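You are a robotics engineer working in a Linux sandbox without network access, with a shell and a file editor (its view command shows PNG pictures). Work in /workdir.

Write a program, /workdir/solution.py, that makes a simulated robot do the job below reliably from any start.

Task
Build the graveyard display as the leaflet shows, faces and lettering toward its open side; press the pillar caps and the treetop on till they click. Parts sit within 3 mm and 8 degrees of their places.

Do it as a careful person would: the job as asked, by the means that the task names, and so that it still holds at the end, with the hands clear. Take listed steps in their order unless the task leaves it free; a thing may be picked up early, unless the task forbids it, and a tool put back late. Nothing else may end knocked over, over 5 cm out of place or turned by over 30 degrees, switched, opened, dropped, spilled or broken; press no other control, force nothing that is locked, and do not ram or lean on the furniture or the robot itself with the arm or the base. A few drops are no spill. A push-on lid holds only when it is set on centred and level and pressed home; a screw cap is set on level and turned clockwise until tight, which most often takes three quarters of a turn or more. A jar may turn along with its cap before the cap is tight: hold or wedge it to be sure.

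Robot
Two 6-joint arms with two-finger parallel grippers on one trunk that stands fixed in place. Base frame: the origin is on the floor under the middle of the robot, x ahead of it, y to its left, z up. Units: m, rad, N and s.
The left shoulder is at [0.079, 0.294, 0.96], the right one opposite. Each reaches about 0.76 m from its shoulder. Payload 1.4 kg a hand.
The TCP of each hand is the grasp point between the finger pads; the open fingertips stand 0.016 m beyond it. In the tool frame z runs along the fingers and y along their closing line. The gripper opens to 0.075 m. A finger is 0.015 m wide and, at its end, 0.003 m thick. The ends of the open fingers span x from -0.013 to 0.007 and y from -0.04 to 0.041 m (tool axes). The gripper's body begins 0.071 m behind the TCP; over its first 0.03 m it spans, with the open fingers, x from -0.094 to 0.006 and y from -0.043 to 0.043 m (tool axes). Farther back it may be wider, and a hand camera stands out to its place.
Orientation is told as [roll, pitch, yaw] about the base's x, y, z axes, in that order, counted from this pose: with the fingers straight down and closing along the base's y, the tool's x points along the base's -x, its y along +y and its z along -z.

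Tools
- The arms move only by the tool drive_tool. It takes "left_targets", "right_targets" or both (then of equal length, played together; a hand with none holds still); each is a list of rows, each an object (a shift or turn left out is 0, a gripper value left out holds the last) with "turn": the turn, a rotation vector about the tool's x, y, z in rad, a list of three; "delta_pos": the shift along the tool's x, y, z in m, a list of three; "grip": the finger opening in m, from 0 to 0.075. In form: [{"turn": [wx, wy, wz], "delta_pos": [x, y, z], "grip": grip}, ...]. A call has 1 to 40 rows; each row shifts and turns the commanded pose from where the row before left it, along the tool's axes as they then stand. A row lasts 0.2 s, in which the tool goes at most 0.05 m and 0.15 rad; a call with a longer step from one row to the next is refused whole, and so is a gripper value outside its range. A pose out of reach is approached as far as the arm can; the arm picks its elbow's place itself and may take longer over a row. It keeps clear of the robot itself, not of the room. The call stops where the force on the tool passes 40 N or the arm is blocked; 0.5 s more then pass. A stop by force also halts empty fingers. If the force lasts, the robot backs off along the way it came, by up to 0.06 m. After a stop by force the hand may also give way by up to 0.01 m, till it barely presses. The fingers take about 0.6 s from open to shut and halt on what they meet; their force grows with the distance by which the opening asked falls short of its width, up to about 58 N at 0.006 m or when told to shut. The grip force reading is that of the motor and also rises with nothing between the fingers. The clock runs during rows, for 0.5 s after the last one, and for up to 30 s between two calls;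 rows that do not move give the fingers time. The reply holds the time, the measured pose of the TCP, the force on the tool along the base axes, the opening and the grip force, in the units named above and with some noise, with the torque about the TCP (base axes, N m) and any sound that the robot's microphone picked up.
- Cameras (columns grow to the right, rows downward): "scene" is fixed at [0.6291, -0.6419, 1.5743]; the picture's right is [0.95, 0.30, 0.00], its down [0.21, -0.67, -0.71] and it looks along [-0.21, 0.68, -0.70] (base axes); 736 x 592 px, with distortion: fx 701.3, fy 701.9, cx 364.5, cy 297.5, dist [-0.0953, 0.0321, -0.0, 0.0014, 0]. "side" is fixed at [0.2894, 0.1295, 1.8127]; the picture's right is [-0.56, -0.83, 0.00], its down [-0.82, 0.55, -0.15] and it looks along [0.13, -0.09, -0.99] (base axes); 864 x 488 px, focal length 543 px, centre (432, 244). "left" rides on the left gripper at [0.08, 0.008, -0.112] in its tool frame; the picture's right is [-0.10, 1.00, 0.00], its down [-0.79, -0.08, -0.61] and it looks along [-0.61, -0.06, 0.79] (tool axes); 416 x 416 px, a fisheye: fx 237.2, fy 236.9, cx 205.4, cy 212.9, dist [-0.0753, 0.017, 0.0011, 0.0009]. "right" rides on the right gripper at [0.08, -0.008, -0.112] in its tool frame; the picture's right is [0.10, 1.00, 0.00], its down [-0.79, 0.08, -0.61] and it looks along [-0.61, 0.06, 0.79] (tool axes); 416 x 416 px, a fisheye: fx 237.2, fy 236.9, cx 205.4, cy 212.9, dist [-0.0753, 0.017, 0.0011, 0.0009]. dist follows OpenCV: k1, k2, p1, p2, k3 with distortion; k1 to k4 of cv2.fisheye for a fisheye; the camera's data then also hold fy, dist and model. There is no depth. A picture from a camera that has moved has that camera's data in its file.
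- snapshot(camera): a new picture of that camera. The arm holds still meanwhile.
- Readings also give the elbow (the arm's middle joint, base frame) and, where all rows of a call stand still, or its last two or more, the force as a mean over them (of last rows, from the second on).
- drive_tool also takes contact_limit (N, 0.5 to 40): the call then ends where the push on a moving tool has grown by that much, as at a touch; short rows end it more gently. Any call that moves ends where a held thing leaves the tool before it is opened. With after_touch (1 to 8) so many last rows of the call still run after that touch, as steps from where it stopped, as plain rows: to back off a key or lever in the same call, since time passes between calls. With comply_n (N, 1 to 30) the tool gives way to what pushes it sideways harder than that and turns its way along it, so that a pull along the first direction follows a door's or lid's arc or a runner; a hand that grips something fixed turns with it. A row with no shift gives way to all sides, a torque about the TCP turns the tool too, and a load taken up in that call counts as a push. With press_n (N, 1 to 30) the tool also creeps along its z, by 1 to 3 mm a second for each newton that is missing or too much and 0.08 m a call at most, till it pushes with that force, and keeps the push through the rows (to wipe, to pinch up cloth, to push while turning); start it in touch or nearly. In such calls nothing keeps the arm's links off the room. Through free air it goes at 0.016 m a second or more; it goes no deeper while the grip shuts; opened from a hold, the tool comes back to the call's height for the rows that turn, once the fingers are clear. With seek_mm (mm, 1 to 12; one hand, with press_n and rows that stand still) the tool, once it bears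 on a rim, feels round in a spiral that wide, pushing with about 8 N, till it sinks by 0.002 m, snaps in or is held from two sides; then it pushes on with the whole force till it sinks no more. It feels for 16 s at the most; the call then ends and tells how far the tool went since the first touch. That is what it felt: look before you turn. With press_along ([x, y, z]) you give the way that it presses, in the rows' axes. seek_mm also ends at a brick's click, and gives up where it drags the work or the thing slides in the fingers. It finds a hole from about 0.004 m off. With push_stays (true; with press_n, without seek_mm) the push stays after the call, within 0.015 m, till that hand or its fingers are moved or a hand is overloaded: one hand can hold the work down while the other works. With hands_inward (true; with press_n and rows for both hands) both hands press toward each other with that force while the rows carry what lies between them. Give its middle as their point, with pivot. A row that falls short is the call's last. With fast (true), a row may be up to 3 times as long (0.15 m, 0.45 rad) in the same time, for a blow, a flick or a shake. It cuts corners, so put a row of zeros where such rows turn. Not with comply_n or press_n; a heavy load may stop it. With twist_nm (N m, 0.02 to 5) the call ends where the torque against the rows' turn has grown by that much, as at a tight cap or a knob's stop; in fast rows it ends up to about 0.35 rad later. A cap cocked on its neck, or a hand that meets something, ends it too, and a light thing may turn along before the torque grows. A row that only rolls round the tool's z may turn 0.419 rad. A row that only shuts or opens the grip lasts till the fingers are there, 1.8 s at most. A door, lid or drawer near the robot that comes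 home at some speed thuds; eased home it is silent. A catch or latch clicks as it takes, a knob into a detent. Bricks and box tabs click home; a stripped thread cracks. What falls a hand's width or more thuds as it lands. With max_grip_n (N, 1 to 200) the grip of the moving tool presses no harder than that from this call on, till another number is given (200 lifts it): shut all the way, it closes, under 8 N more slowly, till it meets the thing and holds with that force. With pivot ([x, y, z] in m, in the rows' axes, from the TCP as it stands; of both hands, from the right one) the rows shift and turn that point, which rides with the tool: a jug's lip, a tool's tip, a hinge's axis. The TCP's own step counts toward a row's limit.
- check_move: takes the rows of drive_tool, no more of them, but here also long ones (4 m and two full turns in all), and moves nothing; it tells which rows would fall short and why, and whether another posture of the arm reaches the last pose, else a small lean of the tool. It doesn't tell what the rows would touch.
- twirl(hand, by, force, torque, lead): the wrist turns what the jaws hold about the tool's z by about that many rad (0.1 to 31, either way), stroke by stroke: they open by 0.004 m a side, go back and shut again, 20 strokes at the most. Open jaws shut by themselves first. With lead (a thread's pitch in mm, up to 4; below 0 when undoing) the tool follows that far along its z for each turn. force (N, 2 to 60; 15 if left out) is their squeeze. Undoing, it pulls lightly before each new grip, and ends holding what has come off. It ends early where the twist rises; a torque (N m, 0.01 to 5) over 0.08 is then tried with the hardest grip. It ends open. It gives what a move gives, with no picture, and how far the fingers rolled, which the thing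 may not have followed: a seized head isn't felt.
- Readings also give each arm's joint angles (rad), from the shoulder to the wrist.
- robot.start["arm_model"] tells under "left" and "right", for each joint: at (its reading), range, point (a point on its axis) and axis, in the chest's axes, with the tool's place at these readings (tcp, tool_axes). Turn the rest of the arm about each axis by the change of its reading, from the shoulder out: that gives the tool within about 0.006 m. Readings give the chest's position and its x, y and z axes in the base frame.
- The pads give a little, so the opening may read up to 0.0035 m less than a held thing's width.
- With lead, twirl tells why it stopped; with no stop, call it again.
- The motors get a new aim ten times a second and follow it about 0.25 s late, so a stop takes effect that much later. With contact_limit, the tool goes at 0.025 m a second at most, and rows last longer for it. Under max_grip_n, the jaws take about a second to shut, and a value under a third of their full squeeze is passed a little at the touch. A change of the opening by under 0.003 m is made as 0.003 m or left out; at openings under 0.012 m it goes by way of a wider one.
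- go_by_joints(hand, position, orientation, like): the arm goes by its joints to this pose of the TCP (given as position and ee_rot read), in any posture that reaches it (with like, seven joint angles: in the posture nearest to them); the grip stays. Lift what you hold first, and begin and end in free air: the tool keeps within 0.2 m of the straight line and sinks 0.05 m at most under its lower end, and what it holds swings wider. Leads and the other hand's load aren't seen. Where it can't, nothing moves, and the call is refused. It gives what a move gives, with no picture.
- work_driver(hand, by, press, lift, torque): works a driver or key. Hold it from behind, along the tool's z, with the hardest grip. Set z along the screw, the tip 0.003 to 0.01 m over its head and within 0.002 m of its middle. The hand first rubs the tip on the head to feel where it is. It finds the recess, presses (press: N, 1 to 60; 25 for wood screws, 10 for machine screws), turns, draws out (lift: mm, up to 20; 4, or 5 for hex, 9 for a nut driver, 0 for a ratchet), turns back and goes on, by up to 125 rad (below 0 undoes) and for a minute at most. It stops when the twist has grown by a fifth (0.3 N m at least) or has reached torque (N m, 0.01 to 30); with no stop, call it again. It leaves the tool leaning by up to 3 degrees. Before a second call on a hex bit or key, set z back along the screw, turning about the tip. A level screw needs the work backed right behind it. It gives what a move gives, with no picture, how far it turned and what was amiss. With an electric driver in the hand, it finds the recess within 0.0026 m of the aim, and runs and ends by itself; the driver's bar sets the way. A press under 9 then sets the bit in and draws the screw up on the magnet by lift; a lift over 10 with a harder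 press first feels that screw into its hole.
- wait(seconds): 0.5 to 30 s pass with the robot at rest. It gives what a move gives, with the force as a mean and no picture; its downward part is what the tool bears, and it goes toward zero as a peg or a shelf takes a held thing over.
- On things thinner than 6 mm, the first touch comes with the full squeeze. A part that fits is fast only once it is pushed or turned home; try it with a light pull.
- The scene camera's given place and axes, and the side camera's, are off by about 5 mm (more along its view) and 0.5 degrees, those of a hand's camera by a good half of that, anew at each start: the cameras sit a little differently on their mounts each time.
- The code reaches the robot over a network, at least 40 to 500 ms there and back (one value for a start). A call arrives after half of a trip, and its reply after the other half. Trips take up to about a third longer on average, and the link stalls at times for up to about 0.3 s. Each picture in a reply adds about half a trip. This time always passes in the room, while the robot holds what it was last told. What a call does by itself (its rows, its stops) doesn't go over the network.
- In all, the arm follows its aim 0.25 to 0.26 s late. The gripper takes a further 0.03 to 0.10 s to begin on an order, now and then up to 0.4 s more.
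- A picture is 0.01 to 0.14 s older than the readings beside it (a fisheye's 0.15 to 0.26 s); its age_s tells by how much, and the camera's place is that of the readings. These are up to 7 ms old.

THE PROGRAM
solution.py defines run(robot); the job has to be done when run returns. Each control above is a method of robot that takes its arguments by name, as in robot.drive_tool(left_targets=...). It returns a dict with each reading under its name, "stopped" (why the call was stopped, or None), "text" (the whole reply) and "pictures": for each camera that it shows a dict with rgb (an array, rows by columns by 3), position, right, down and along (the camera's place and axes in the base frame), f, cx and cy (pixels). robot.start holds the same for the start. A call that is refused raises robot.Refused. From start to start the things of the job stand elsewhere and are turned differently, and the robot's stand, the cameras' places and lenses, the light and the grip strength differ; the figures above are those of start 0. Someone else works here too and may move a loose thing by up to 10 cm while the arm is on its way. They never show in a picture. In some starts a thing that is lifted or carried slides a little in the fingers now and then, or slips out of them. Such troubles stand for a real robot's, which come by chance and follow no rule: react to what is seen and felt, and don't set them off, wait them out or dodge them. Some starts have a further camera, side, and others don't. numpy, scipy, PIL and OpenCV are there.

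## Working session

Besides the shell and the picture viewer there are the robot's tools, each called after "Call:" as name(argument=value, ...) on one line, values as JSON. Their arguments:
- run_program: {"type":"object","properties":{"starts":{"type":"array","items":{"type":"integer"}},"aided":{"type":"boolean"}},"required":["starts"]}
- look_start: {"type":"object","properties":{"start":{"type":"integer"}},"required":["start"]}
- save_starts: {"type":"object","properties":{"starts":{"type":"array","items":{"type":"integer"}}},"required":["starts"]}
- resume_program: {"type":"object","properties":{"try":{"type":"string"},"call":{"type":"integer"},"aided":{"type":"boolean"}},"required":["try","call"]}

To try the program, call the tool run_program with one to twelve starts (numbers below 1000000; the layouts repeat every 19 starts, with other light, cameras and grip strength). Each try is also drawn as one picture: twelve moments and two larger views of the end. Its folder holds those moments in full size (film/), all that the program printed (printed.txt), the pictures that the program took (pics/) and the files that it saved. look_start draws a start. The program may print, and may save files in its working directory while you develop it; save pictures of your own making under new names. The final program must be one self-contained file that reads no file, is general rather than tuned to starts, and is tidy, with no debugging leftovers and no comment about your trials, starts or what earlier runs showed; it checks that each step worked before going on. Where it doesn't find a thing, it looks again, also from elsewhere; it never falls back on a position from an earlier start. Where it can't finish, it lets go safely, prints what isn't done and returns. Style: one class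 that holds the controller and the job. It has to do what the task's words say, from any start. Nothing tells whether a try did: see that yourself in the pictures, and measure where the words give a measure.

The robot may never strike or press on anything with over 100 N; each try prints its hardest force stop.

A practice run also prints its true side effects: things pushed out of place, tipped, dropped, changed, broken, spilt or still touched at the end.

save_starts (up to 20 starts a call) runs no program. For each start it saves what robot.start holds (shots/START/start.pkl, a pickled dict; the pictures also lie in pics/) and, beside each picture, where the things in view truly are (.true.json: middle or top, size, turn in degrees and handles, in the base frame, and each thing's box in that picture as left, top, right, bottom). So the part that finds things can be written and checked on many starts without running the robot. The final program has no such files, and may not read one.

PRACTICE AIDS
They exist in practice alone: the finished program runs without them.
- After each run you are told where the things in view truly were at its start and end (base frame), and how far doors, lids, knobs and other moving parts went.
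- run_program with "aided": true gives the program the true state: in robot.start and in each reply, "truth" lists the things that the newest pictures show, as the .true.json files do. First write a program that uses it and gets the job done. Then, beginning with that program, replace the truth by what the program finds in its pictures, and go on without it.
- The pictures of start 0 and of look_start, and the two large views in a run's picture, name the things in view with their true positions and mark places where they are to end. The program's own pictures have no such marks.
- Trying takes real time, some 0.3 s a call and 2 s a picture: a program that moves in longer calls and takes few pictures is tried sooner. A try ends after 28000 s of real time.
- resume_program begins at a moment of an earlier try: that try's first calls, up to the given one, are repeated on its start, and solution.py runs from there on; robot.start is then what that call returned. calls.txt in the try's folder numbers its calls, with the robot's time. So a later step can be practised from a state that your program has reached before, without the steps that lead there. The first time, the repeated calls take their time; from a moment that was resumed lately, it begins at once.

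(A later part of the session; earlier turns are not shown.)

```bash
cd /workdir; cat src/a_geometry.py src/b_shapes.py src/b_things.py
```

```text
from collections import Counter
from itertools import islice, product
from types import SimpleNamespace as Record

import cv2
import numpy as np
from scipy.linalg import block_diag
from scipy.ndimage import maximum_filter
from scipy.sparse.csgraph import shortest_path
from scipy.spatial import ConvexHull
from scipy.spatial.transform import Rotation

cv2.setNumThreads(1)
MM = 0.001
DEG = np.pi / 180
UNITS = np.array([MM, MM, MM, DEG, DEG, DEG])
UP = np.array([0.0, 0.0, 1.0])


# ---------------------------------------------------------------- rigid motions

def turn(vector):
    return cv2.Rodrigues(np.asarray(vector, float))[0]


def turn_vector(matrix):
    return Rotation.from_matrix(matrix).as_rotvec()


def rot_x(a):
    c, s = np.cos(a), np.sin(a)
    return np.array([[1, 0, 0], [0, c, -s], [0, s, c]])


def rot_y(a):
    c, s = np.cos(a), np.sin(a)
    return np.array([[c, 0, s], [0, 1, 0], [-s, 0, c]])


def rot_z(a):
    c, s = np.cos(a), np.sin(a)
    return np.array([[c, -s, 0], [s, c, 0], [0, 0, 1]])


def pose(position=(0, 0, 0), rotation=None):
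    out = np.eye(4)
    out[:3, 3] = position
    if rotation is not None:
        out[:3, :3] = rotation
    return out


def inverse(a):
    return pose(-a[:3, :3].T @ a[:3, 3], a[:3, :3].T)


def apply(a, points):
    return np.asarray(points) @ a[:3, :3].T + a[:3, 3]


def nudged(a, step):
    """The pose shifted by step[:3] and turned about its own origin by step[3:], in outer axes."""
    return pose(a[:3, 3] + step[:3], turn(step[3:]) @ a[:3, :3])


def difference(a, b):
    """The step that nudges b into a."""
    return np.r_[a[:3, 3] - b[:3, 3], turn_vector(a[:3, :3] @ b[:3, :3].T)]


def shifted(a, shift):
    return pose(a[:3, 3] + shift, a[:3, :3])


def turned_about(a, point, vector):
    rotation = turn(vector)
    return pose(point + rotation @ (a[:3, 3] - point), rotation @ a[:3, :3])


def least_turn(start, end):
    """The rotation vector that takes one direction to another."""
    axis = np.cross(start, end)
    return np.arctan2(norm(axis), np.dot(start, end)) * (axis / norm(axis) if norm(axis) > 1e-9 else np.array([1.0, 0, 0]))


def skew(v):
    return np.array([[0, -v[2], v[1]], [v[2], 0, -v[0]], [-v[1], v[0], 0]])


def norm(v):
    return float(np.linalg.norm(v))


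def wrap(angle, period=2 * np.pi):
    return (angle + period / 2) % period - period / 2


def yaw_of(a):
    return np.arctan2(a[1, 0] - a[0, 1], a[0, 0] + a[1, 1])


def lean_of(a):
    return np.arccos(np.clip(a[2, 2], -1, 1))


# ---------------------------------------------------------------- models (sizes in mm)

# Tones of the paints, less the table's: logarithms of brightness, of red over green and of blue over green.
PAINTS = {
    "table": (0, 0, 0), "grass": (-0.56, -0.025, -0.435), "bare": (-0.6, 0.28, -0.35), "peg": (-0.1, 0.26, -0.36),
    "label": (0.32, 0.16, -0.21), "text": (-0.1, 0.17, -0.21), "stone": (-0.3, 0.105, -0.045),
    "groove": (-0.9, 0.1, -0.045), "ink": (-1.1, 0.12, -0.06), "writing": (-0.6, 0.1, -0.045),
    "iron": (-1.25, 0.13, -0.09), "bark": (-1.15, 0.27, -0.19), "soil": (-1.25, 0.18, -0.2),
    "moss": (-1.15, -0.085, -0.66), "orange": (-0.2, 0.78, -0.87), "yellow": (0.05, 0.24, -1.08),
    "stalk": (-0.9, 0.15, -0.62), "white": (0.25, 0.115, -0.06), "hair": (-0.8, 1.12, -0.14),
    "dress": (-0.95, 0.52, 0.67), "wood": (-0.05, 0.31, -0.38), "hand": (-1.15, 0.13, -0.08),
    "paper": (0.35, 0.13, -0.09), "other": (0, 0.13, -0.09),
}
PAINT_TONES = np.array(list(PAINTS.values()), np.float32)
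CLUTTER = list(PAINTS).index("paper")


def solid(points, paint, holes=()):
    """The convex hull of points, less the solids in holes."""
    points = np.asarray(points, float) * MM
    hull = ConvexHull(points)
    planes = hull.equations[np.sort(np.unique(np.round(hull.equations, 5), axis=0, return_index=True)[1])]
    corners = points[hull.vertices]
    outline = corners
    if np.ptp(points, axis=0).max() > 40 * MM and len(corners) <= 16:
        outline = np.concatenate([(corners[:, None] * k + corners * (1 - k)).reshape(-1, 3) for k in (0.25, 0.5)])
    return Record(normals=planes[:, :3], offsets=-planes[:, 3], corners=corners, outline=outline,
                  triangles=points[hull.simplices], paint=list(PAINTS).index(paint), holes=holes)


def moved(solids, place):
    out = []
    for part in solids:
        normals = part.normals @ place[:3, :3].T
        out.append(Record(normals=normals, offsets=part.offsets + normals @ place[:3, 3],
                          corners=apply(place, part.corners), outline=apply(place, part.outline),
                          triangles=apply(place, part.triangles), paint=part.paint,
                          holes=moved(part.holes, place)))
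    return out


def block(x, y, width, depth, low, high):
    return [(x + i * width / 2, y + j * depth / 2, z) for i in (-1, 1) for j in (-1, 1) for z in (low, high)]


def lathe(profile, x=0.0, y=0.0, sides=20):
    """Points of a body of revolution about z, from (radius, height) pairs."""
    angles = (np.arange(sides) + 0.5) * 2 * np.pi / sides
    grow = 2 / (1 + np.cos(np.pi / sides))
    return [(x + grow * r * np.cos(a), y + grow * r * np.sin(a), z) for r, z in profile for a in angles]


def egg(centre, radii, sides=12):
    rings = (np.arange(sides // 2) + 0.5) * 2 * np.pi / sides
    return np.array(lathe(zip(np.sin(rings), np.cos(rings)), sides=sides)) * np.multiply(radii, 1.02) + centre


def limb(start, end, start_radius, end_radius, sides=8):
    axis = np.subtract(end, start)
    onto = Rotation.align_vectors([axis], [UP])[0].as_matrix()
    profile = [(0.6 * start_radius, -0.6 * start_radius), (start_radius, 0), (end_radius, norm(axis)),
               (0.6 * end_radius, norm(axis) + 0.6 * end_radius)]
    return np.array(lathe(profile, sides=sides)) @ onto.T + start


def model(solids):
    """Solids gathered into one shape, with tables over all their faces."""
    normals, paints = [], []
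    for part in solids:
        for piece, sign in [(part, 1)] + [(hole, -1) for hole in part.holes]:
            piece.first = len(paints)
            normals.append(sign * piece.normals)
            paints += [piece.paint] * len(piece.normals)
    corners = np.concatenate([part.corners for part in solids])
    low, high = corners.min(0), corners.max(0)
    steps = np.linspace(0, 1, 5 if norm(high - low) > 0.1 else 2)
    frame = low + (high - low) * np.stack(np.meshgrid(steps, steps, steps), -1).reshape(-1, 3)
    return Record(solids=solids, normals=np.concatenate(normals), paints=np.array(paints), low=low, high=high,
                  frame=frame, corners=corners, radius=norm(high - low) / 2, middle=(low + high) / 2)


def thinned(points, spacing):
    return points[np.unique(np.round(points / spacing), axis=0, return_index=True)[1]]


def skin(shape, spacing):
    """Points all over the outside of a shape."""
    points = [shape.corners]
    for triangle in np.concatenate([part.triangles for part in shape.solids]):
        count = int(np.ptp(triangle, axis=0).max() / (0.7 * spacing)) + 1
        if count > 1:
            i, j = np.triu_indices(count + 1)
            points.append(np.stack([i, j - i, count - j], 1) @ triangle / count)
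    return thinned(np.concatenate(points), spacing)


def dotted(shape, count):
    """Dots spread evenly over the outside of a shape, each with its paint and its patch's area as a normal."""
    triangles = np.concatenate([part.triangles for part in shape.solids])
    owners = np.repeat(np.arange(len(shape.solids)), [len(part.triangles) for part in shape.solids])
    normals = np.cross(triangles[:, 1] - triangles[:, 0], triangles[:, 2] - triangles[:, 0]) / 2
    areas = np.linalg.norm(normals, axis=1)
    chosen = np.searchsorted(np.cumsum(areas), (np.arange(count) + 0.5) / count * areas.sum())
    a, b = np.outer([0.7549, 0.5698], np.arange(count) + 0.5) % 1
    points = np.einsum("kn,nkj->nj", [1 - np.sqrt(a), np.sqrt(a) * b, np.sqrt(a) * (1 - b)], triangles[chosen])
    normals, owners = normals[chosen] / areas[chosen, None], owners[chosen]
    middles = np.array([part.corners.mean(0) for part in shape.solids])
    normals *= np.sign(np.sum(normals * (points - middles[owners]), 1))[:, None]
    paints = np.array([part.paint for part in shape.solids])[owners]
    for hole in [hole for part in shape.solids for hole in part.holes]:
        paints[depth_outside([hole], points) < 0] = hole.paint
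    kept = depth_outside(shape.solids, points + 1e-5 * normals) > 0
    return Record(points=points[kept].T.astype(np.float32), paints=paints[kept], middle=shape.middle,
                  normals=(normals[kept].T * areas.sum() / count).astype(np.float32))


def depth_outside(solids, points):
    """How far each point lies outside the nearest of the solids (a little less near their edges)."""
    return np.min([(part.normals @ points.T - part.offsets[:, None]).max(0) for part in solids], 0)


PEGS = np.array([(-38, -2), (-36, -42), (6, -46), (42, -6)])


def plinth_shape():
    pockets = [block(i * 68, j * 68, 18.8, 18.8, 4, 18) for i in (-1, 1) for j in (-1, 1)]
    pockets += [block(4, 38, 31, 10.8, 4, 18), block(42, 38, 13, 8.8, 4, 18), block(4, 4, 25.2, 33.2, 4, 18),
                lathe([(8.5, 4), (8.5, 18)], -36, 36)]
    return model([solid(block(0, 0, 168, 168, 0, 16), "grass", [solid(pocket, "bare") for pocket in pockets]),
                  solid(block(0, -74, 84.3, 13.3, 15, 16.3), "label"), solid(block(0, -74, 77, 5.5, 15, 16.35), "text")]
                 + [solid(lathe([(2.7, 15), (2.7, 25.2), (2, 27)], x, y, 12), "peg") for x, y in PEGS])


def pillar_shape():
    grooves = [solid(block(s * 10.1, 0, 10, 5.2, 11.8, 70), "groove") for s in (-1, 1)]
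    grooves += [solid(block(0, s * 10.1, 5.2, 10, 11.8, 70), "groove") for s in (-1, 1)]
    return model([solid(block(0, 0, 18, 18, 0, 10.6), "stone"),
                  solid(block(0, 0, 17.7, 17.7, 9.6, 57.2), "stone", grooves),
                  solid(lathe([(4.3, 56), (4.3, 61.3), (1.9, 64.3)], sides=10), "stone")])


def cap_shape():
    return model([solid(lathe([(11.5, 0), (11.7, 5), (11.3, 7.4), (3, 8.8)], sides=16), "stone",
                        [solid(lathe([(4.2, -3), (4.2, 7)], sides=10), "groove")]),
                  solid(egg((0, 0, 16), (6.65, 6.65, 6.5)), "stone")])


def headstone_shape():
    outline = [(15 * np.cos(a), 39.7 + 14.9 * np.sin(a)) for a in np.linspace(0, np.pi, 9)] + [(15, 0), (-15, 0)]
    return model([solid([(x, y, z) for x, z in outline for y in (-5, 5)], "stone"),
                  solid(block(0, -5, 21, 0.2, 37.3, 44.4), "writing")])


def cross_shape():
    return model([solid(block(0, 0, 12, 8, 0, 57.5), "stone"), solid(block(0, 0, 28, 8, 37, 46), "stone")])


def trunk_shape():
    return model([solid(lathe([(7.6, 0), (7.6, 13.6), (6, 61.4)], sides=14), "bark"),
                  solid(lathe([(2.8, 60), (2.8, 68.3), (0.8, 71)], sides=10), "bark")])


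def treetop_shape():
    boughs = [[(-3.7, 1.2, 13.5), (-9.6, 7.8, 28.4), (-9.8, 10.3, 33.9), (-16.3, 12, 47.2)],
              [(5.9, 4.1, 16.9), (11.4, 6.1, 26.4), (15.5, 6.4, 35.1), (20.3, 10.3, 42.7)],
              [(0.6, -3.9, 15.7), (1.4, -9.7, 23.1), (-1.4, -12.9, 33.5), (0.5, -19.4, 41.5)]]
    twigs = [[(-10.5, 5.4, 25.8), (-17.3, 2.4, 28.9), (-21.9, 1, 35.7)], [(-10, 9, 32.6), (-4.8, 10.2, 38.4), (0.7, 12, 47.8)],
             [(14.8, 5, 31.9), (11.5, 0, 39.9), (11.4, -3.3, 47.8)], [(-1.5, -11.9, 35), (-3.7, -8.6, 39), (-7.1, -5, 48.4)],
             [(0.1, -9.5, 24.7), (8.7, -15.7, 28.7), (12.5, -19, 35.3)]]
    solids = [solid(lathe([(8.2, 0), (8.5, 3.5), (8.4, 12.3), (3.6, 20.6)], sides=14), "bark",
                    [solid(lathe([(3.8, -3), (3.8, 10)], sides=10), "soil")])]
    for lines, radii in ((boughs, (3.2, 2.7, 1.95, 0.95)), (twigs, (1.6, 1.2, 0.55))):
        solids += [solid(limb(line[i], line[i + 1], radii[i], radii[i + 1], 6), "bark")
                   for line in lines for i in range(len(line) - 1)]
    return model(solids)


def mound_shape():
    moss = np.array(lathe([(1, 20.5), (1, 24), (0.71, 26.5)], sides=12)) * (12, 16.1, 1)
    return model([solid(block(0, 0, 23.8, 32, 0, 21.5), "soil"), solid(moss, "moss")])


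def pumpkin_shape(paint, radii, height, top):
    profile = zip(radii, np.array([0, 0.13, 0.36, 0.6, 0.85, 1]) * height)
    return model([solid(lathe(profile, sides=14), paint),
                  solid(lathe([(2.6, height - 2), (1.6, top)], sides=6), "stalk")])


def ghost_shape():
    sheet = solid(lathe([(11.8, 0), (9.7, 27), (8.8, 33), (6.5, 37), (3.5, 39)], sides=16), "white")
    eyes = [solid(egg((s * 3.85, -8.3, 28.9), (1.7, 1.2, 2.2), 6), "ink") for s in (-1, 1)]
    return model([sheet, solid(egg((0, -9.5, 21.9), (1.8, 1.2, 2.5), 6), "ink")] + eyes)


def doll_shape():
    solids = [solid(lathe([(11, 0), (11.5, 3), (10.4, 11), (7.3, 20.5)], sides=14), "dress"),
              solid(egg((0, -0.2, 32.1), (10.5, 10.5, 10.5)), "white"),
              solid(egg((0, 0, 0), (13.3, 12.8, 9.1)) @ rot_x(-0.75).T + (0, 4.5, 35.9), "hair"),
              solid(lathe([(10.5, 21), (9.5, 24)], sides=10), "white"),
              solid(egg((0, -10.6, 32.9), (1.5, 1, 1.3), 6), "hair")]
    for s in (-1, 1):
        solids += [solid(limb((s * 9.6, -1.4, 17.7), (s * 10.5, -7.4, 9.4), 2.3, 2.3, 6), "white"),
                   solid(limb((s * 5.8, -6, 4.2), (s * 7.9, -16, 3.9), 3.1, 3.1, 6), "white"),
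                   solid(egg((s * 8, -17, 4.6), (3.1, 2.6, 4.6), 6), "ink"),
                   solid(egg((s * 3.9, -9, 35.3), (1.3, 1, 1.3), 6), "ink")]
    return model(solids)


def fence_shape():
    solids = [solid(block(s * 59.7, 0, 5.6, 3.6, 0, 44), "iron") for s in (-1, 1)]
    solids += [solid(block(0, 0, 123, 4, low, high), "iron") for low, high in ((4, 8), (30, 33.3))]
    for x in np.arange(-5, 6) * 9.83:
        solids += [solid(block(x, 0, 1.9, 1.9, 4, 39.2), "iron"),
                   solid(block(x, 0, 3.9, 1.9, 39, 39.2) + [(x, 0, 44)], "iron")]
    return model(solids)


def rack_shape():
    slots = [solid(block(0, k * 38.2, 128, 5.6, 4, 30), "bare") for k in (-1, 0, 1)]
    return model([solid(block(0, 0, 142.6, 107.4, 0, 14.6), "wood", slots)])


def stand_shape():
    slots = [block(-51.9, 0, 31.4, 11, 4, 30), block(7.5, 0, 14, 9, 4, 30), lathe([(8.7, 4), (8.7, 30)], 61.8, 0, 14)]
    return model([solid(block(0, 0, 156, 40, 0, 13), "wood", [solid(slot, "bare") for slot in slots])])


def leaflet_shape(x=0.0, y=0.0):
    """A leaning card on its easel, from the middle of its foot."""
    card = [(x + i * 210, y + j + 99 * k, 280 * k) for i in (-1, 1) for j in (0, 3) for k in (0, 1)]
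    return model([solid(card, "paper"), solid(block(x, y + 68, 420, 130, 0, 3) + card[1::2], "other")])


def bench_shape():
    """The table, the wall and the other kit, from the middle of the fence rack."""
    return model([solid(block(500, -2, 1250, 500, -30, 0), "table"), solid(block(500, 455, 2400, 400, -100, 900), "other"),
                  solid(block(533.5, -102.5, 47, 195, 0, 14), "wood"), solid(block(533, -125, 22, 130, 14, 32), "other"),
                  solid(lathe([(4, 14), (4, 95)], 533, -18, 6), "wood"), solid(egg((533, -18, 106), (19, 19, 23), 8), "other"),
                  solid(block(840, -95, 520, 270, 0, 35), "other"), solid(block(840, -40, 400, 110, 0, 90), "other")]
                 + leaflet_shape(740, 110).solids)


def hand_shape(side, gap):
    """The two fingers and their slides, in the tool's frame."""
    def section(z, outer, far, inner):
        return [(x, y, z) for x in (6.3, far) for y in (inner, outer)]

    def slab(x0, x1, y0, y1, z0, z1):
        return [(x, y, z) for x in (x0, x1) for y in (y0, y1) for z in (z0, z1)]

    def finger(points, s):
        return solid([(x, side * s * (gap / MM / 2 + y), z) for x, y, z in points], "hand")

    solids = []
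    knuckle = section(-4.3, 5.3, -20.9, 0.6)
    for s, upper in ((1, section(-51.3, 24, -59.5, 3.2) + section(-70.7, 24.5, -75.5, 4.2)),
                     (-1, section(-55.1, 25.8, -62.6, 3.4) + section(-62.7, 25.3, -68.9, 3.8))):
        solids += [finger(section(15.5, 2.75, -4.8, 0.4) + section(9.3, 4.5, -10.9, 0.5) + knuckle, s),
                   finger(knuckle + upper, s)]
    return model(solids + [finger(slab(7, -12, -34.6, 5, -64.5, -70.7), 1), finger(slab(7, -12, -34.6, -6, -70.7, -78), 1),
                           finger(slab(-80, 0, 4, 24.5, -70.7, -66.7), 1)])


PALM = model([solid(block(-40, 0, 96, 92, -99, -73), "hand"), solid(lathe([(33, -95), (33, -170)], -44, 0, 12), "hand")])


BEAM = model([solid(block(60, 0, 270, 900, 815, 900), "hand"), solid(lathe([(45, 900), (45, 1900)], 10, 0, 8), "hand")])
BENCH = bench_shape()
FURNITURE = model(bench_shape().solids[1:])
OPEN_TABLE = model([solid(block(700, 0, 1000, 2000, 710, 740), "table")])
TABLE = 0.74
ROUND = 24
X, Y, Z = np.eye(3)


def make_kind(name, shape, turns, pinches=(), rests=(), rights=0, bulk=None, rough=0.2, vivid=1.0, face=()):
    """turns: in how many yaws it looks the same. pinches: middle, yaw of the closing line (None for any) and width.

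    rests: what points up when it lies on the table. rights: from what lean, in degrees, it falls upright.
    rough: by how many mm the model is off. vivid: how well its paints stand out from the table.
    face: marks that tell its front, as dark spots, plain spots beside them, their normal and their contrast."""
    return Record(name=name, shape=shape, turns=turns, pinches=pinches, rights=rights, bulk=bulk or shape, grasps=None,
                  rough=rough * MM, vivid=vivid, face=face,
                  rests=[np.array(up) / norm(up) for up in (Z, *rests)], points=skin(bulk or shape, 0.006),
                  dots=dotted(shape, 240 if shape.radius < 0.06 else 900))


def upright_pinches(heights, yaw, width):
    return [((0, 0, z), yaw, width) for z in heights]


KINDS = {kind.name: kind for kind in [
    make_kind("plinth", plinth_shape(), 1, [((*(a + b) / 2, 24), np.arctan2(*(b - a)[::-1]) / DEG, norm(b - a) + 5.4)
                                            for a, b in zip(PEGS, PEGS[1:])], rough=0.08),
    make_kind("rack", rack_shape(), 2), make_kind("stand", stand_shape(), 1), make_kind("leaflet", leaflet_shape(), 1),
    make_kind("yellow pumpkin", pumpkin_shape("yellow", (7.5, 9.8, 11.3, 11.2, 9.2, 5), 18.3, 23.6), ROUND,
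              upright_pinches([8], None, 23), [X, (1, 0, -1)], 20, rough=0.4),
    make_kind("orange pumpkin", pumpkin_shape("orange", (8, 12.3, 14.7, 14.6, 12, 5), 23.5, 28.8), ROUND,
              upright_pinches([11], None, 30), [X, (1, 0, -1)], 20, rough=0.4),
    make_kind("mound", mound_shape(), 2, upright_pinches([10, 19.5], 0, 24) + upright_pinches([10, 19.5], 90, 32),
              [X, Y, -Z], 20, rough=0.3),
    make_kind("cross", cross_shape(), 2, upright_pinches([26, 41, 51], 90, 8) + upright_pinches([26, 53], 0, 12)
              + [((0, y, 41.5), 0, 28) for y in (0, -3, 3)], [Y]),
    make_kind("headstone", headstone_shape(), 1, upright_pinches([28, 42], 90, 10) + upright_pinches([22], 0, 30)
              + [((0, y, 34), 0, 30) for y in (0, -3, 3)],
              [X, -X, Y, -Y], face=[([(x, -5, z) for x in np.arange(-9, 10, 1.5) for z in (38.5, 41, 43.5)],
                                     [(x, -5, z) for x in np.arange(-8, 9, 2) for z in (21, 24, 47.5)], -Y, 0.16)]),
    make_kind("doll", doll_shape(), 1, upright_pinches([15.5], None, 22), [X, -X, -Y, (0, 1, 0.2)],
              bulk=model([solid(lathe([(11.5, 0), (11.5, 20), (10, 38), (5, 45)], sides=16), "dress"),
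                          solid(block(0, -10, 21, 16, 0, 7), "white")]), rough=0.5, vivid=0.5),
    make_kind("ghost", ghost_shape(), 1, upright_pinches([12, 20], None, 22), [X, -X, Y, -Y], rough=0.4,
              face=[([(x, y, z)], [(0.9 * x, 0.9 * y, z + 4.5), (x, y, z - 4.5), (x - 3.8, y + 1, z), (x + 3.8, y + 1, z)],
                     np.array([x, y, 2]) / norm([x, y, 2]), 0.6)
                    for x, y, z in ((-3.85, -8.9, 28.9), (3.85, -8.9, 28.9), (0, -10.3, 21.9))]),
    make_kind("trunk", trunk_shape(), ROUND, upright_pinches([26, 40, 54], None, 14), [X]),
    make_kind("pillar", pillar_shape(), 4, upright_pinches([24, 37, 49], 0, 18), [X]),
    make_kind("fence", fence_shape(), 2, [((x, 0, z), 90, 4) for x in (0, -30, 30) for z in (32, 38)], [Y],
              bulk=model([solid(block(0, 0, 125, 4, 0, 44), "iron")]), rough=0.12),
    make_kind("cap", cap_shape(), ROUND, upright_pinches([7], None, 23.4), [X, (0.9, 0, -0.42)], 30),
    make_kind("treetop", treetop_shape(), 1, upright_pinches([6], None, 17),
              [(-0.06, -0.99, 0.1), (0.89, 0.44, 0.1), (-0.8, 0.6, 0.1)], rough=0.4)]}


def make_seat(name, kind, x, y, z, depth, yaw=0, on=(), base="plinth"):
    """A place for a part on a base: how deep the part goes in, and the seats whose parts carry it."""
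    return Record(name=name, kind=KINDS[kind], place=pose(np.array([x, y, z]) * MM, rot_z(yaw * DEG)),
                  depth=depth * MM, on=on, base=base, clicks=kind in ("cap", "treetop"))


CORNERS = {"back left": (-68, 68), "back right": (68, 68), "front left": (-68, -68), "front right": (68, -68)}
SEATS = [make_seat(kind, kind, x, y, z, 12 if z == 4 else 11) for kind, x, y, z in (
    ("yellow pumpkin", -36, -42, 16), ("orange pumpkin", 42, -6, 16), ("mound", 4, 4, 4), ("cross", 42, 38, 4),
    ("headstone", 4, 38, 4), ("doll", 6, -46, 16), ("ghost", -38, -2, 16), ("trunk", -36, 36, 4))]
SEATS += [make_seat(corner + " pillar", "pillar", x, y, 4, 12) for corner, (x, y) in CORNERS.items()]
SEATS += [make_seat("back fence", "fence", 0, 68, 16, 45.5, 0, ("back left pillar", "back right pillar")),
          make_seat("left fence", "fence", -68, 0, 16, 45.5, 90, ("front left pillar", "back left pillar")),
          make_seat("right fence", "fence", 68, 0, 16, 45.5, 90, ("front right pillar", "back right pillar"))]
SEATS += [make_seat(corner + " cap", "cap", x, y, 61.5, 7.2, 0, (corner + " pillar",)) for corner, (x, y) in CORNERS.items()]
SEATS += [make_seat("treetop", "treetop", -36, 36, 65.4, 9.6, 0, ("trunk",))]

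SLOTS = [make_seat(f"slot {k + 2}", "fence", 0, k * 38.2, 4, 10.6, base="rack") for k in (-1, 0, 1)]
SLOTS += [make_seat(kind + " slot", kind, x, 0, 4, 9, base="stand") for kind, x in (("headstone", -51.9), ("cross", 7.5), ("trunk", 61.8))]

RACK_PLAY = np.array([1.5, 0.5, 0, 2, 0, 0.2])
STAND_ON_BENCH = pose((0.3885, 0.003, 0))
LANDMARKS = dotted(model([solid(block(215, -85, 680, 330, -1, 0), "table"), BENCH.solids[2]] + KINDS["rack"].shape.solids
                         + moved(KINDS["stand"].shape.solids, STAND_ON_BENCH)), 2400)
LEAFLET_FOOT = dotted(model([solid([(i * 210, j + 35 * k, 99 * k) for i in (-1, 1) for j in (0, 1) for k in (0, 1)], "paper")]), 1500)
```

```bash
cd /workdir; cat src/d_arms.py src/d_grasps.py
```

```text
# ---------------------------------------------------------------- the arms

JOINT_LOW = np.array([-2.583, -1.536, 0.035, -1.536, 0.035, -2.059])
JOINT_HIGH = np.array([3.019, 2.059, 3.054, 1.536, 3.107, 2.059])
JOINT_READINGS = [0, 1, 3, 4, 5, 6]
JOINT_LAG = np.array([4.0, 16.0, 10.0, 9.5, 9.5, 7.3]) * 1e-3
JOINT_PLAY = np.array([2.7, 1.5, 1.5, 1.5, 1.5, 1.5]) * 1e-3
DRIFT = np.diag(np.repeat([0.3 * MM, 0.001], 3) ** 2)
UPPER_ARM, FOREARM, ELBOW_BEND = 0.264, np.hypot(0.245, 0.06), np.arctan2(0.06, 0.245)
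WRIST_TO_TOOL = np.array([0.044, 0, 0.1664])
LINKS = np.array([pose(offset) for offset in ((0, 0, 0), (0.02, 0, 0), (0, 0, UPPER_ARM), (-0.06, 0, 0.245),
                                              (0, 0, 0.074), (0, 0, 0), WRIST_TO_TOOL)])
JOINT_AXES = np.array([2, 1, 1, 1, 0, 2])
JOINT_STIFFNESS = np.array([80.0, 80.0, 75.0, 10.0, 10.0, 10.0])
LINK_MASSES = [(1, (0, 0, 0.13), 1.2), (2, (-0.05, 0, 0.12), 0.9), (3, (0, 0, 0.06), 0.4), (4, (0, 0, 0.03), 0.35),
               (5, (0.005, 0, 0.07), 0.7)]
CAMERA_MOUNTS = {1: pose((0.08, 0.008, -0.1116), turn((-0.4950, -0.5468, 1.6012))),
                 -1: pose((0.08, -0.008, -0.1116), turn((-0.5330, -0.4824, 1.4158)))}
DOWNWARD = np.diag([-1.0, 1.0, -1.0])

# What lies between a joint's reading and its true angle, in mrad, as mean and spread: wander with the
# posture, offset, sag per N m, play against the last motion, and play taken up by the wrist's weight.
FLAW_MEANS = np.r_[np.zeros(12), 0.74, 0, 5, 6, -2.7, -0.8, -0.1, -0.4, -1.2, -0.8, 2.2, 0.9, 0.7] * 1e-3
FLAW_SPREADS = np.r_[0.6, 0.6, 0.7, 1.5, 1.5, 1.5, 7, 9, 9, 40, 25, 40, 0.3, 0.7, 1.4, 6, 0.9, 0.5, 0.4, 0.6, 0.8, 0.8,
                     1, 0.7, 0.7] * 1e-3


def arm_root(side):
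    return pose((0.06, 0.3 * side, 0.96))


def arm_frames(side, q):
    """The frames of the six joints and of the tool, from the arm's root, for one or many sets of angles."""
    angles = (np.asarray(q) - [0, 0, 0, 0, np.pi / 2, 0]) * [-side, 1, 1, 1, -side, -side]
    frames = np.broadcast_to(LINKS, angles.shape[:-1] + LINKS.shape).copy()
    joints, i, j = np.arange(6), (JOINT_AXES + 1) % 3, (JOINT_AXES + 2) % 3
    frames[..., joints, i, i] = frames[..., joints, j, j] = np.cos(angles)
    frames[..., joints, j, i], frames[..., joints, i, j] = np.sin(angles), -np.sin(angles)
    for k in range(1, 7):
        frames[..., k, :, :] = frames[..., k - 1, :, :] @ frames[..., k, :, :]
    return frames


def joint_axes(side, frames):
    return np.array([-side * UP, frames[1, :3, 1], frames[2, :3, 1], frames[3, :3, 1], -side * frames[4, :3, 0],
                     -side * frames[5, :3, 2]])


def arm_jacobian(side, frames):
    axes = joint_axes(side, frames)
    return np.vstack([np.cross(axes, frames[6, :3, 3] - frames[:6, :3, 3]).T, axes.T])


def solve_arm(side, tools):
    """Joint angles for tool poses given from the arm's root, and how much the stretched arm has to spare."""
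    turns = tools[..., :3, :3]
    wrist = tools[..., :3, 3] - turns @ WRIST_TO_TOOL
    bearing = np.arctan2(wrist[..., 1], wrist[..., 0])
    c, s = np.cos(bearing)[..., None], np.sin(bearing)[..., None]
    ahead, across = c * turns[..., 0, :] + s * turns[..., 1, :], c * turns[..., 1, :] - s * turns[..., 0, :]
    swing = np.arcsin(np.clip(-across[..., 2], -1, 1))
    pitch = np.arctan2(ahead[..., 2], turns[..., 2, 2]) % (2 * np.pi)
    roll = np.arctan2(across[..., 0], across[..., 1])
    x = np.hypot(wrist[..., 0], wrist[..., 1]) - 0.02 - 0.074 * np.sin(pitch)
    y = wrist[..., 2] - 0.074 * np.cos(pitch)
    span = np.hypot(x, y)
    bend = np.arccos(np.clip((span ** 2 - UPPER_ARM ** 2 - FOREARM ** 2) / (2 * UPPER_ARM * FOREARM), -1, 1))
    shoulder = np.arctan2(x, y) - np.arctan2(FOREARM * np.sin(bend), UPPER_ARM + FOREARM * np.cos(bend))
    q = np.stack([-side * bearing, shoulder, bend + ELBOW_BEND, pitch - shoulder - bend - ELBOW_BEND,
                  np.pi / 2 - side * swing, -side * roll], -1)
    return q, UPPER_ARM + FOREARM - span


def flaw_table(side, q, way):
    """The matrix that turns an arm's flaws into errors of its joint angles."""
    frames = arm_frames(side, q)
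    moments = np.zeros((6, 3))
    for link, centre, mass in LINK_MASSES:
        moments[:link + 1] += 9.81 * mass * (apply(frames[link], centre) - frames[:link + 1, :3, 3])
    axes = joint_axes(side, frames)
    load = moments[:, 0] * axes[:, 1] - moments[:, 1] * axes[:, 0]
    return np.hstack([np.eye(6), np.eye(6), np.diag(load)[:, 1:5], np.diag(way), np.diag(np.tanh(load / 0.03))[:, 3:]])


def hand_turn(bearing, tilt):
    """A hand that points down, then is tilted so that its fingers reach out toward the bearing."""
    return rot_z(bearing) @ rot_y(-tilt) @ DOWNWARD


def lever(offset):
    """The matrix that carries a nudge about one point over to a point this far from it."""
    out = np.eye(6)
    out[:3, 3:] = -skew(offset)
    return out


def both(rotation):
    return np.kron(np.eye(2), rotation)


# ---------------------------------------------------------------- room for the arm

def row_of_balls(start, end, radius, count):
    return np.c_[np.linspace(start, end, count), np.full(count, radius)] * MM


def finger_balls(fine):
    """Balls (x, y, z, radius) that cover the finger on the tool's +y side when the hand is shut."""
    tip, stem = hand_shape(1, 0).solids[:2]
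    groups = [(skin(model([tip]), 0.0035 if fine else 0.01), 0), (skin(model([stem]), 0.009 if fine else 0.02), 1.5 * MM)]
    return np.vstack([np.c_[points, np.full(len(points), radius)] for points, radius in groups]
                     + [row_of_balls((-70, y, -67), (-96, y, -67), 6, 4) for y in (8, 20)])


FINGER_BALLS = {fine: finger_balls(fine) for fine in (False, True)}
PALM_BALLS = np.vstack([row_of_balls((-2, y, -81), (-88, y, -81), 12, 6) for y in (-34, -12, 12, 34)]
                       + [row_of_balls((-44, 0, -100), (-44, 0, -175), 32, 4), row_of_balls((-82, 0, -98), (0, 0, 0), 18, 1)])
LINK_BALLS = [(1, row_of_balls((0, 0, 130), (0, 0, 264), 42, 4)), (2, row_of_balls((-55, 0, 30), (-60, 0, 245), 38, 7)),
              (3, row_of_balls((0, 0, 40), (-62, 0, 68), 43, 2))]


def hand_balls(sides, gap, fine):
    """Balls that cover the hand, with the camera as it sits on the given sides, in the tool's frame."""
    finger = FINGER_BALLS[fine] + [0, gap / 2, 0, 0]
    cameras = [row_of_balls((-10, 0, -112), (75, 8 * side, -121), 8, 9) for side in sides]
    cameras += [row_of_balls((88.5, 9 * side, -123), (0, 0, 0), 17, 1) for side in sides]
    return np.vstack([finger, finger * [1, -1, 1, 1], PALM_BALLS] + cameras)


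def carried(places, balls):
    """The middles of the balls for each of many poses, as x, y and z tables."""
    rows = np.moveaxis(places[:, :3], 1, 0).astype(np.float32)
    return rows @ np.c_[balls[:, :3], np.ones(len(balls))].T.astype(np.float32)


def make_obstacle(shape, place, margin=0.0):
    solids = moved(shape.solids, place)
    lows, highs = (np.array([pick(part.corners, 0) for part in solids]) for pick in (np.min, np.max))
    return Record(solids=solids, lows=lows, highs=highs, margin=margin)


def clearance(middles, radii, obstacles, horizon=0.02):
    """For each row of balls, the least room between them and the obstacles, up to a horizon."""
    room = np.full(middles.shape[1], horizon)
    low, high = (middles - radii).min(2), (middles + radii).max(2)
    for obstacle in obstacles:
        reach = horizon + obstacle.margin
        start, end = obstacle.lows.min(0)[:, None] - reach, obstacle.highs.max(0)[:, None] + reach
        rows = np.flatnonzero(np.all((high > start) & (low < end), 0))
        if not len(rows):
            continue
        near = middles[:, rows]
        row, ball = np.nonzero(np.all((near + radii > start[..., None]) & (near - radii < end[..., None]), 0))
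        points = near[:, row, ball]
        gaps = np.full(len(row), reach)
        for part, start, end in zip(obstacle.solids, obstacle.lows, obstacle.highs):
            boxed = np.maximum(start[:, None] - points, points - end[:, None]).max(0) - radii[ball]
            close = np.flatnonzero(boxed < gaps)
            outside = (part.normals @ points[:, close] - part.offsets[:, None]).max(0) - radii[ball[close]]
            gaps[close] = np.minimum(gaps[close], np.maximum(outside, boxed[close]))
        np.minimum.at(room, rows[row], gaps - obstacle.margin)
    return room


# ---------------------------------------------------------------- grasps

PAD_SPOTS = np.array([(-0.5, 0, 10.5), (-2, 0, 4), (0.3, 0, 13.5)]) * MM
OPENING = 9 * MM
WIDE = 75 * MM
STAND_OFF = 45 * MM
HOVER = 26 * MM
FINGERTIPS = np.array([0.75, 0, 15.5]) * MM
FORK = np.array([0, -1.5, 20.5]) * MM
FORK_PRESSES = np.array([pose(FORK, hand_turn(yaw * DEG, 15 * DEG)) @ pose(-FINGERTIPS) for yaw in (0, 180, 50, 230, 117, 297)])
FENCE_HOLDS = np.array([pose((x, 0, 0.035), hand_turn(yaw * DEG, tilt * DEG)) @ pose(-PAD_SPOTS[0])
                        for x, yaw, tilt in product((-0.03, 0, 0.03), (0, 180), (0, 20, 40))])
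FENCE_LEANS = (0, -8, 8, -14, 14, -20, 20, -26, 26, -32, 32)


def fits_round(kind, tools, gaps, back, needed):
    """Whether the fingers, opened so wide and drawn back so far, have the needed room beside the thing that they pinch."""
    fits, own = np.zeros(len(tools), bool), [make_obstacle(kind.bulk, np.eye(4))]
    for gap in np.unique(gaps):
        balls = hand_balls((-1, 1), gap, True)
        fits[gaps == gap] = clearance(carried(tools[gaps == gap] @ pose(-Z * back), balls), balls[:, 3], own, 0.002) > needed
    return fits


def make_grasps(kind, families):
    """A table of pinches by family and variant. Any variant of a family leaves the thing held alike.

    A family gives the hold and poses askew to it from which the thing settles into it, the width, and the spot on the pads."""
    tools, widths, spots = (np.array(column) for column in zip(*families))
    kept = fits_round(kind, tools[:, 0], widths, 0, -1.6 * MM)
    tools, widths, spots = tools[kept], widths[kept], spots[kept]
    skews = np.linalg.norm(np.cross(tools[:, :, :3, 1], tools[:, :1, :3, 1]), axis=-1)
    openings = widths[:, None] + OPENING + np.round(12 * skews) * 2 * MM
    middles = tools[:, 0, :3, 3] + (tools[:, 0, :3, :3] @ spots[..., None])[..., 0]
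    costs = (spots[:, 2:] > 12 * MM) + skews / (8 * DEG) + 8 * np.abs(middles[:, :1])
    costs += 250 * np.abs(middles[:, 1:2]) * (kind.name != "plinth")
    for column, back in product(range(tools.shape[1]), (0, 0.012, 0.026)):
        rows = np.flatnonzero(np.isfinite(costs[:, 0] + costs[:, column]))
        costs[rows[~fits_round(kind, tools[rows, column], openings[rows, column], back, 1.5 * MM)], column] = np.inf
    kept = np.isfinite(costs[:, 0])
    columns = np.tile(np.arange(tools.shape[1]), kind.turns)
    spins = np.repeat([pose(rotation=rot_z(2 * np.pi * k / kind.turns)) for k in range(kind.turns)], tools.shape[1], 0)
    return Record(tools=spins @ tools[kept][:, columns], held=spins @ tools[kept, :1], openings=openings[kept][:, columns],
                  costs=costs[kept][:, columns], widths=widths[kept], spots=spots[kept], leaning=columns > 0, spins=spins)


def grasp_table(kind):
    """The usual ways to pinch a kind."""
    if not kind.grasps:
        leans, families = FENCE_LEANS if kind.name == "fence" else (0,), []
        for middle, yaw, width in kind.pinches:
            yaws = np.arange(12, 372, 15) if yaw is None else np.arange(yaw, yaw + 360, 90 if kind.turns == 4 else 180)
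            for closing, tilt, spot in product(yaws[yaws - yaws[0] < 360 / kind.turns], range(-180, 180, 10),
                                               PAD_SPOTS[:2 if kind.name in ("fence", "treetop") else 3]):
                attitude = hand_turn((closing - 90) * DEG, tilt * DEG)
                tools = [pose(np.multiply(middle, MM), rot_x(lean * DEG) @ attitude) @ pose(-spot) for lean in leans]
                families.append((tools, width * MM, spot))
        kind.grasps = make_grasps(kind, families)
    return kind.grasps


def askew_families(kind, attitude):
    """The pinches that a hand with this attitude, in the thing's frame, makes with its fingers somewhat askew."""
    families, closing = [], attitude[:, 1]
    for middle, yaw, width in kind.pinches:
        bearing = np.arctan2(closing[1], closing[0])
        off = 0 if yaw is None else wrap(bearing - yaw * DEG, np.pi / 2 if kind.turns == 4 else np.pi)
        righting = least_turn(closing, rot_z(bearing - off) @ X)
        if norm(righting) < (14 if kind.rights else 38) * DEG:
            families += [([pose(np.multiply(middle, MM), rotation) @ pose(-spot) for rotation in (turn(righting) @ attitude, attitude)],
                          width * MM, spot) for spot in PAD_SPOTS[::2]]
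    return families


def with_hold(grasps, hold, width, spot):
    """The table with a hand's present hold as its first family."""
    tools, row = grasps.spins @ hold, np.zeros(len(grasps.spins))
    first = dict(tools=tools, held=tools, openings=row + width + OPENING, costs=row, widths=width, spots=spot)
    return Record(leaning=grasps.leaning, **{name: np.concatenate([[value], getattr(grasps, name)]) for name, value in first.items()})


def make_move(arm, grasps, family, variant):
    return Record(arm=arm, width=grasps.widths[family], spot=grasps.spots[family],
                  grasp=grasps.tools[family, variant], held=grasps.held[family, variant],
                  opening=grasps.openings[family, variant], leaning=grasps.leaning[variant])


def approaches(tools, rise):
    """The tool poses, and poses on the ways to them along the fingers and from above."""
    return np.array([tools] + [way for k in (0.4, 1) for way in (tools @ pose(-Z * k * STAND_OFF), pose(Z * k * rise) @ tools)])


def resting(shape, rotation, x, y, floor=TABLE):
    """The pose of a shape that is turned so and lies on a floor with its middle over x, y."""
    middle = rotation @ shape.middle
    return pose((x - middle[0], y - middle[1], floor - (shape.corners @ rotation[2]).min()), rotation)
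```

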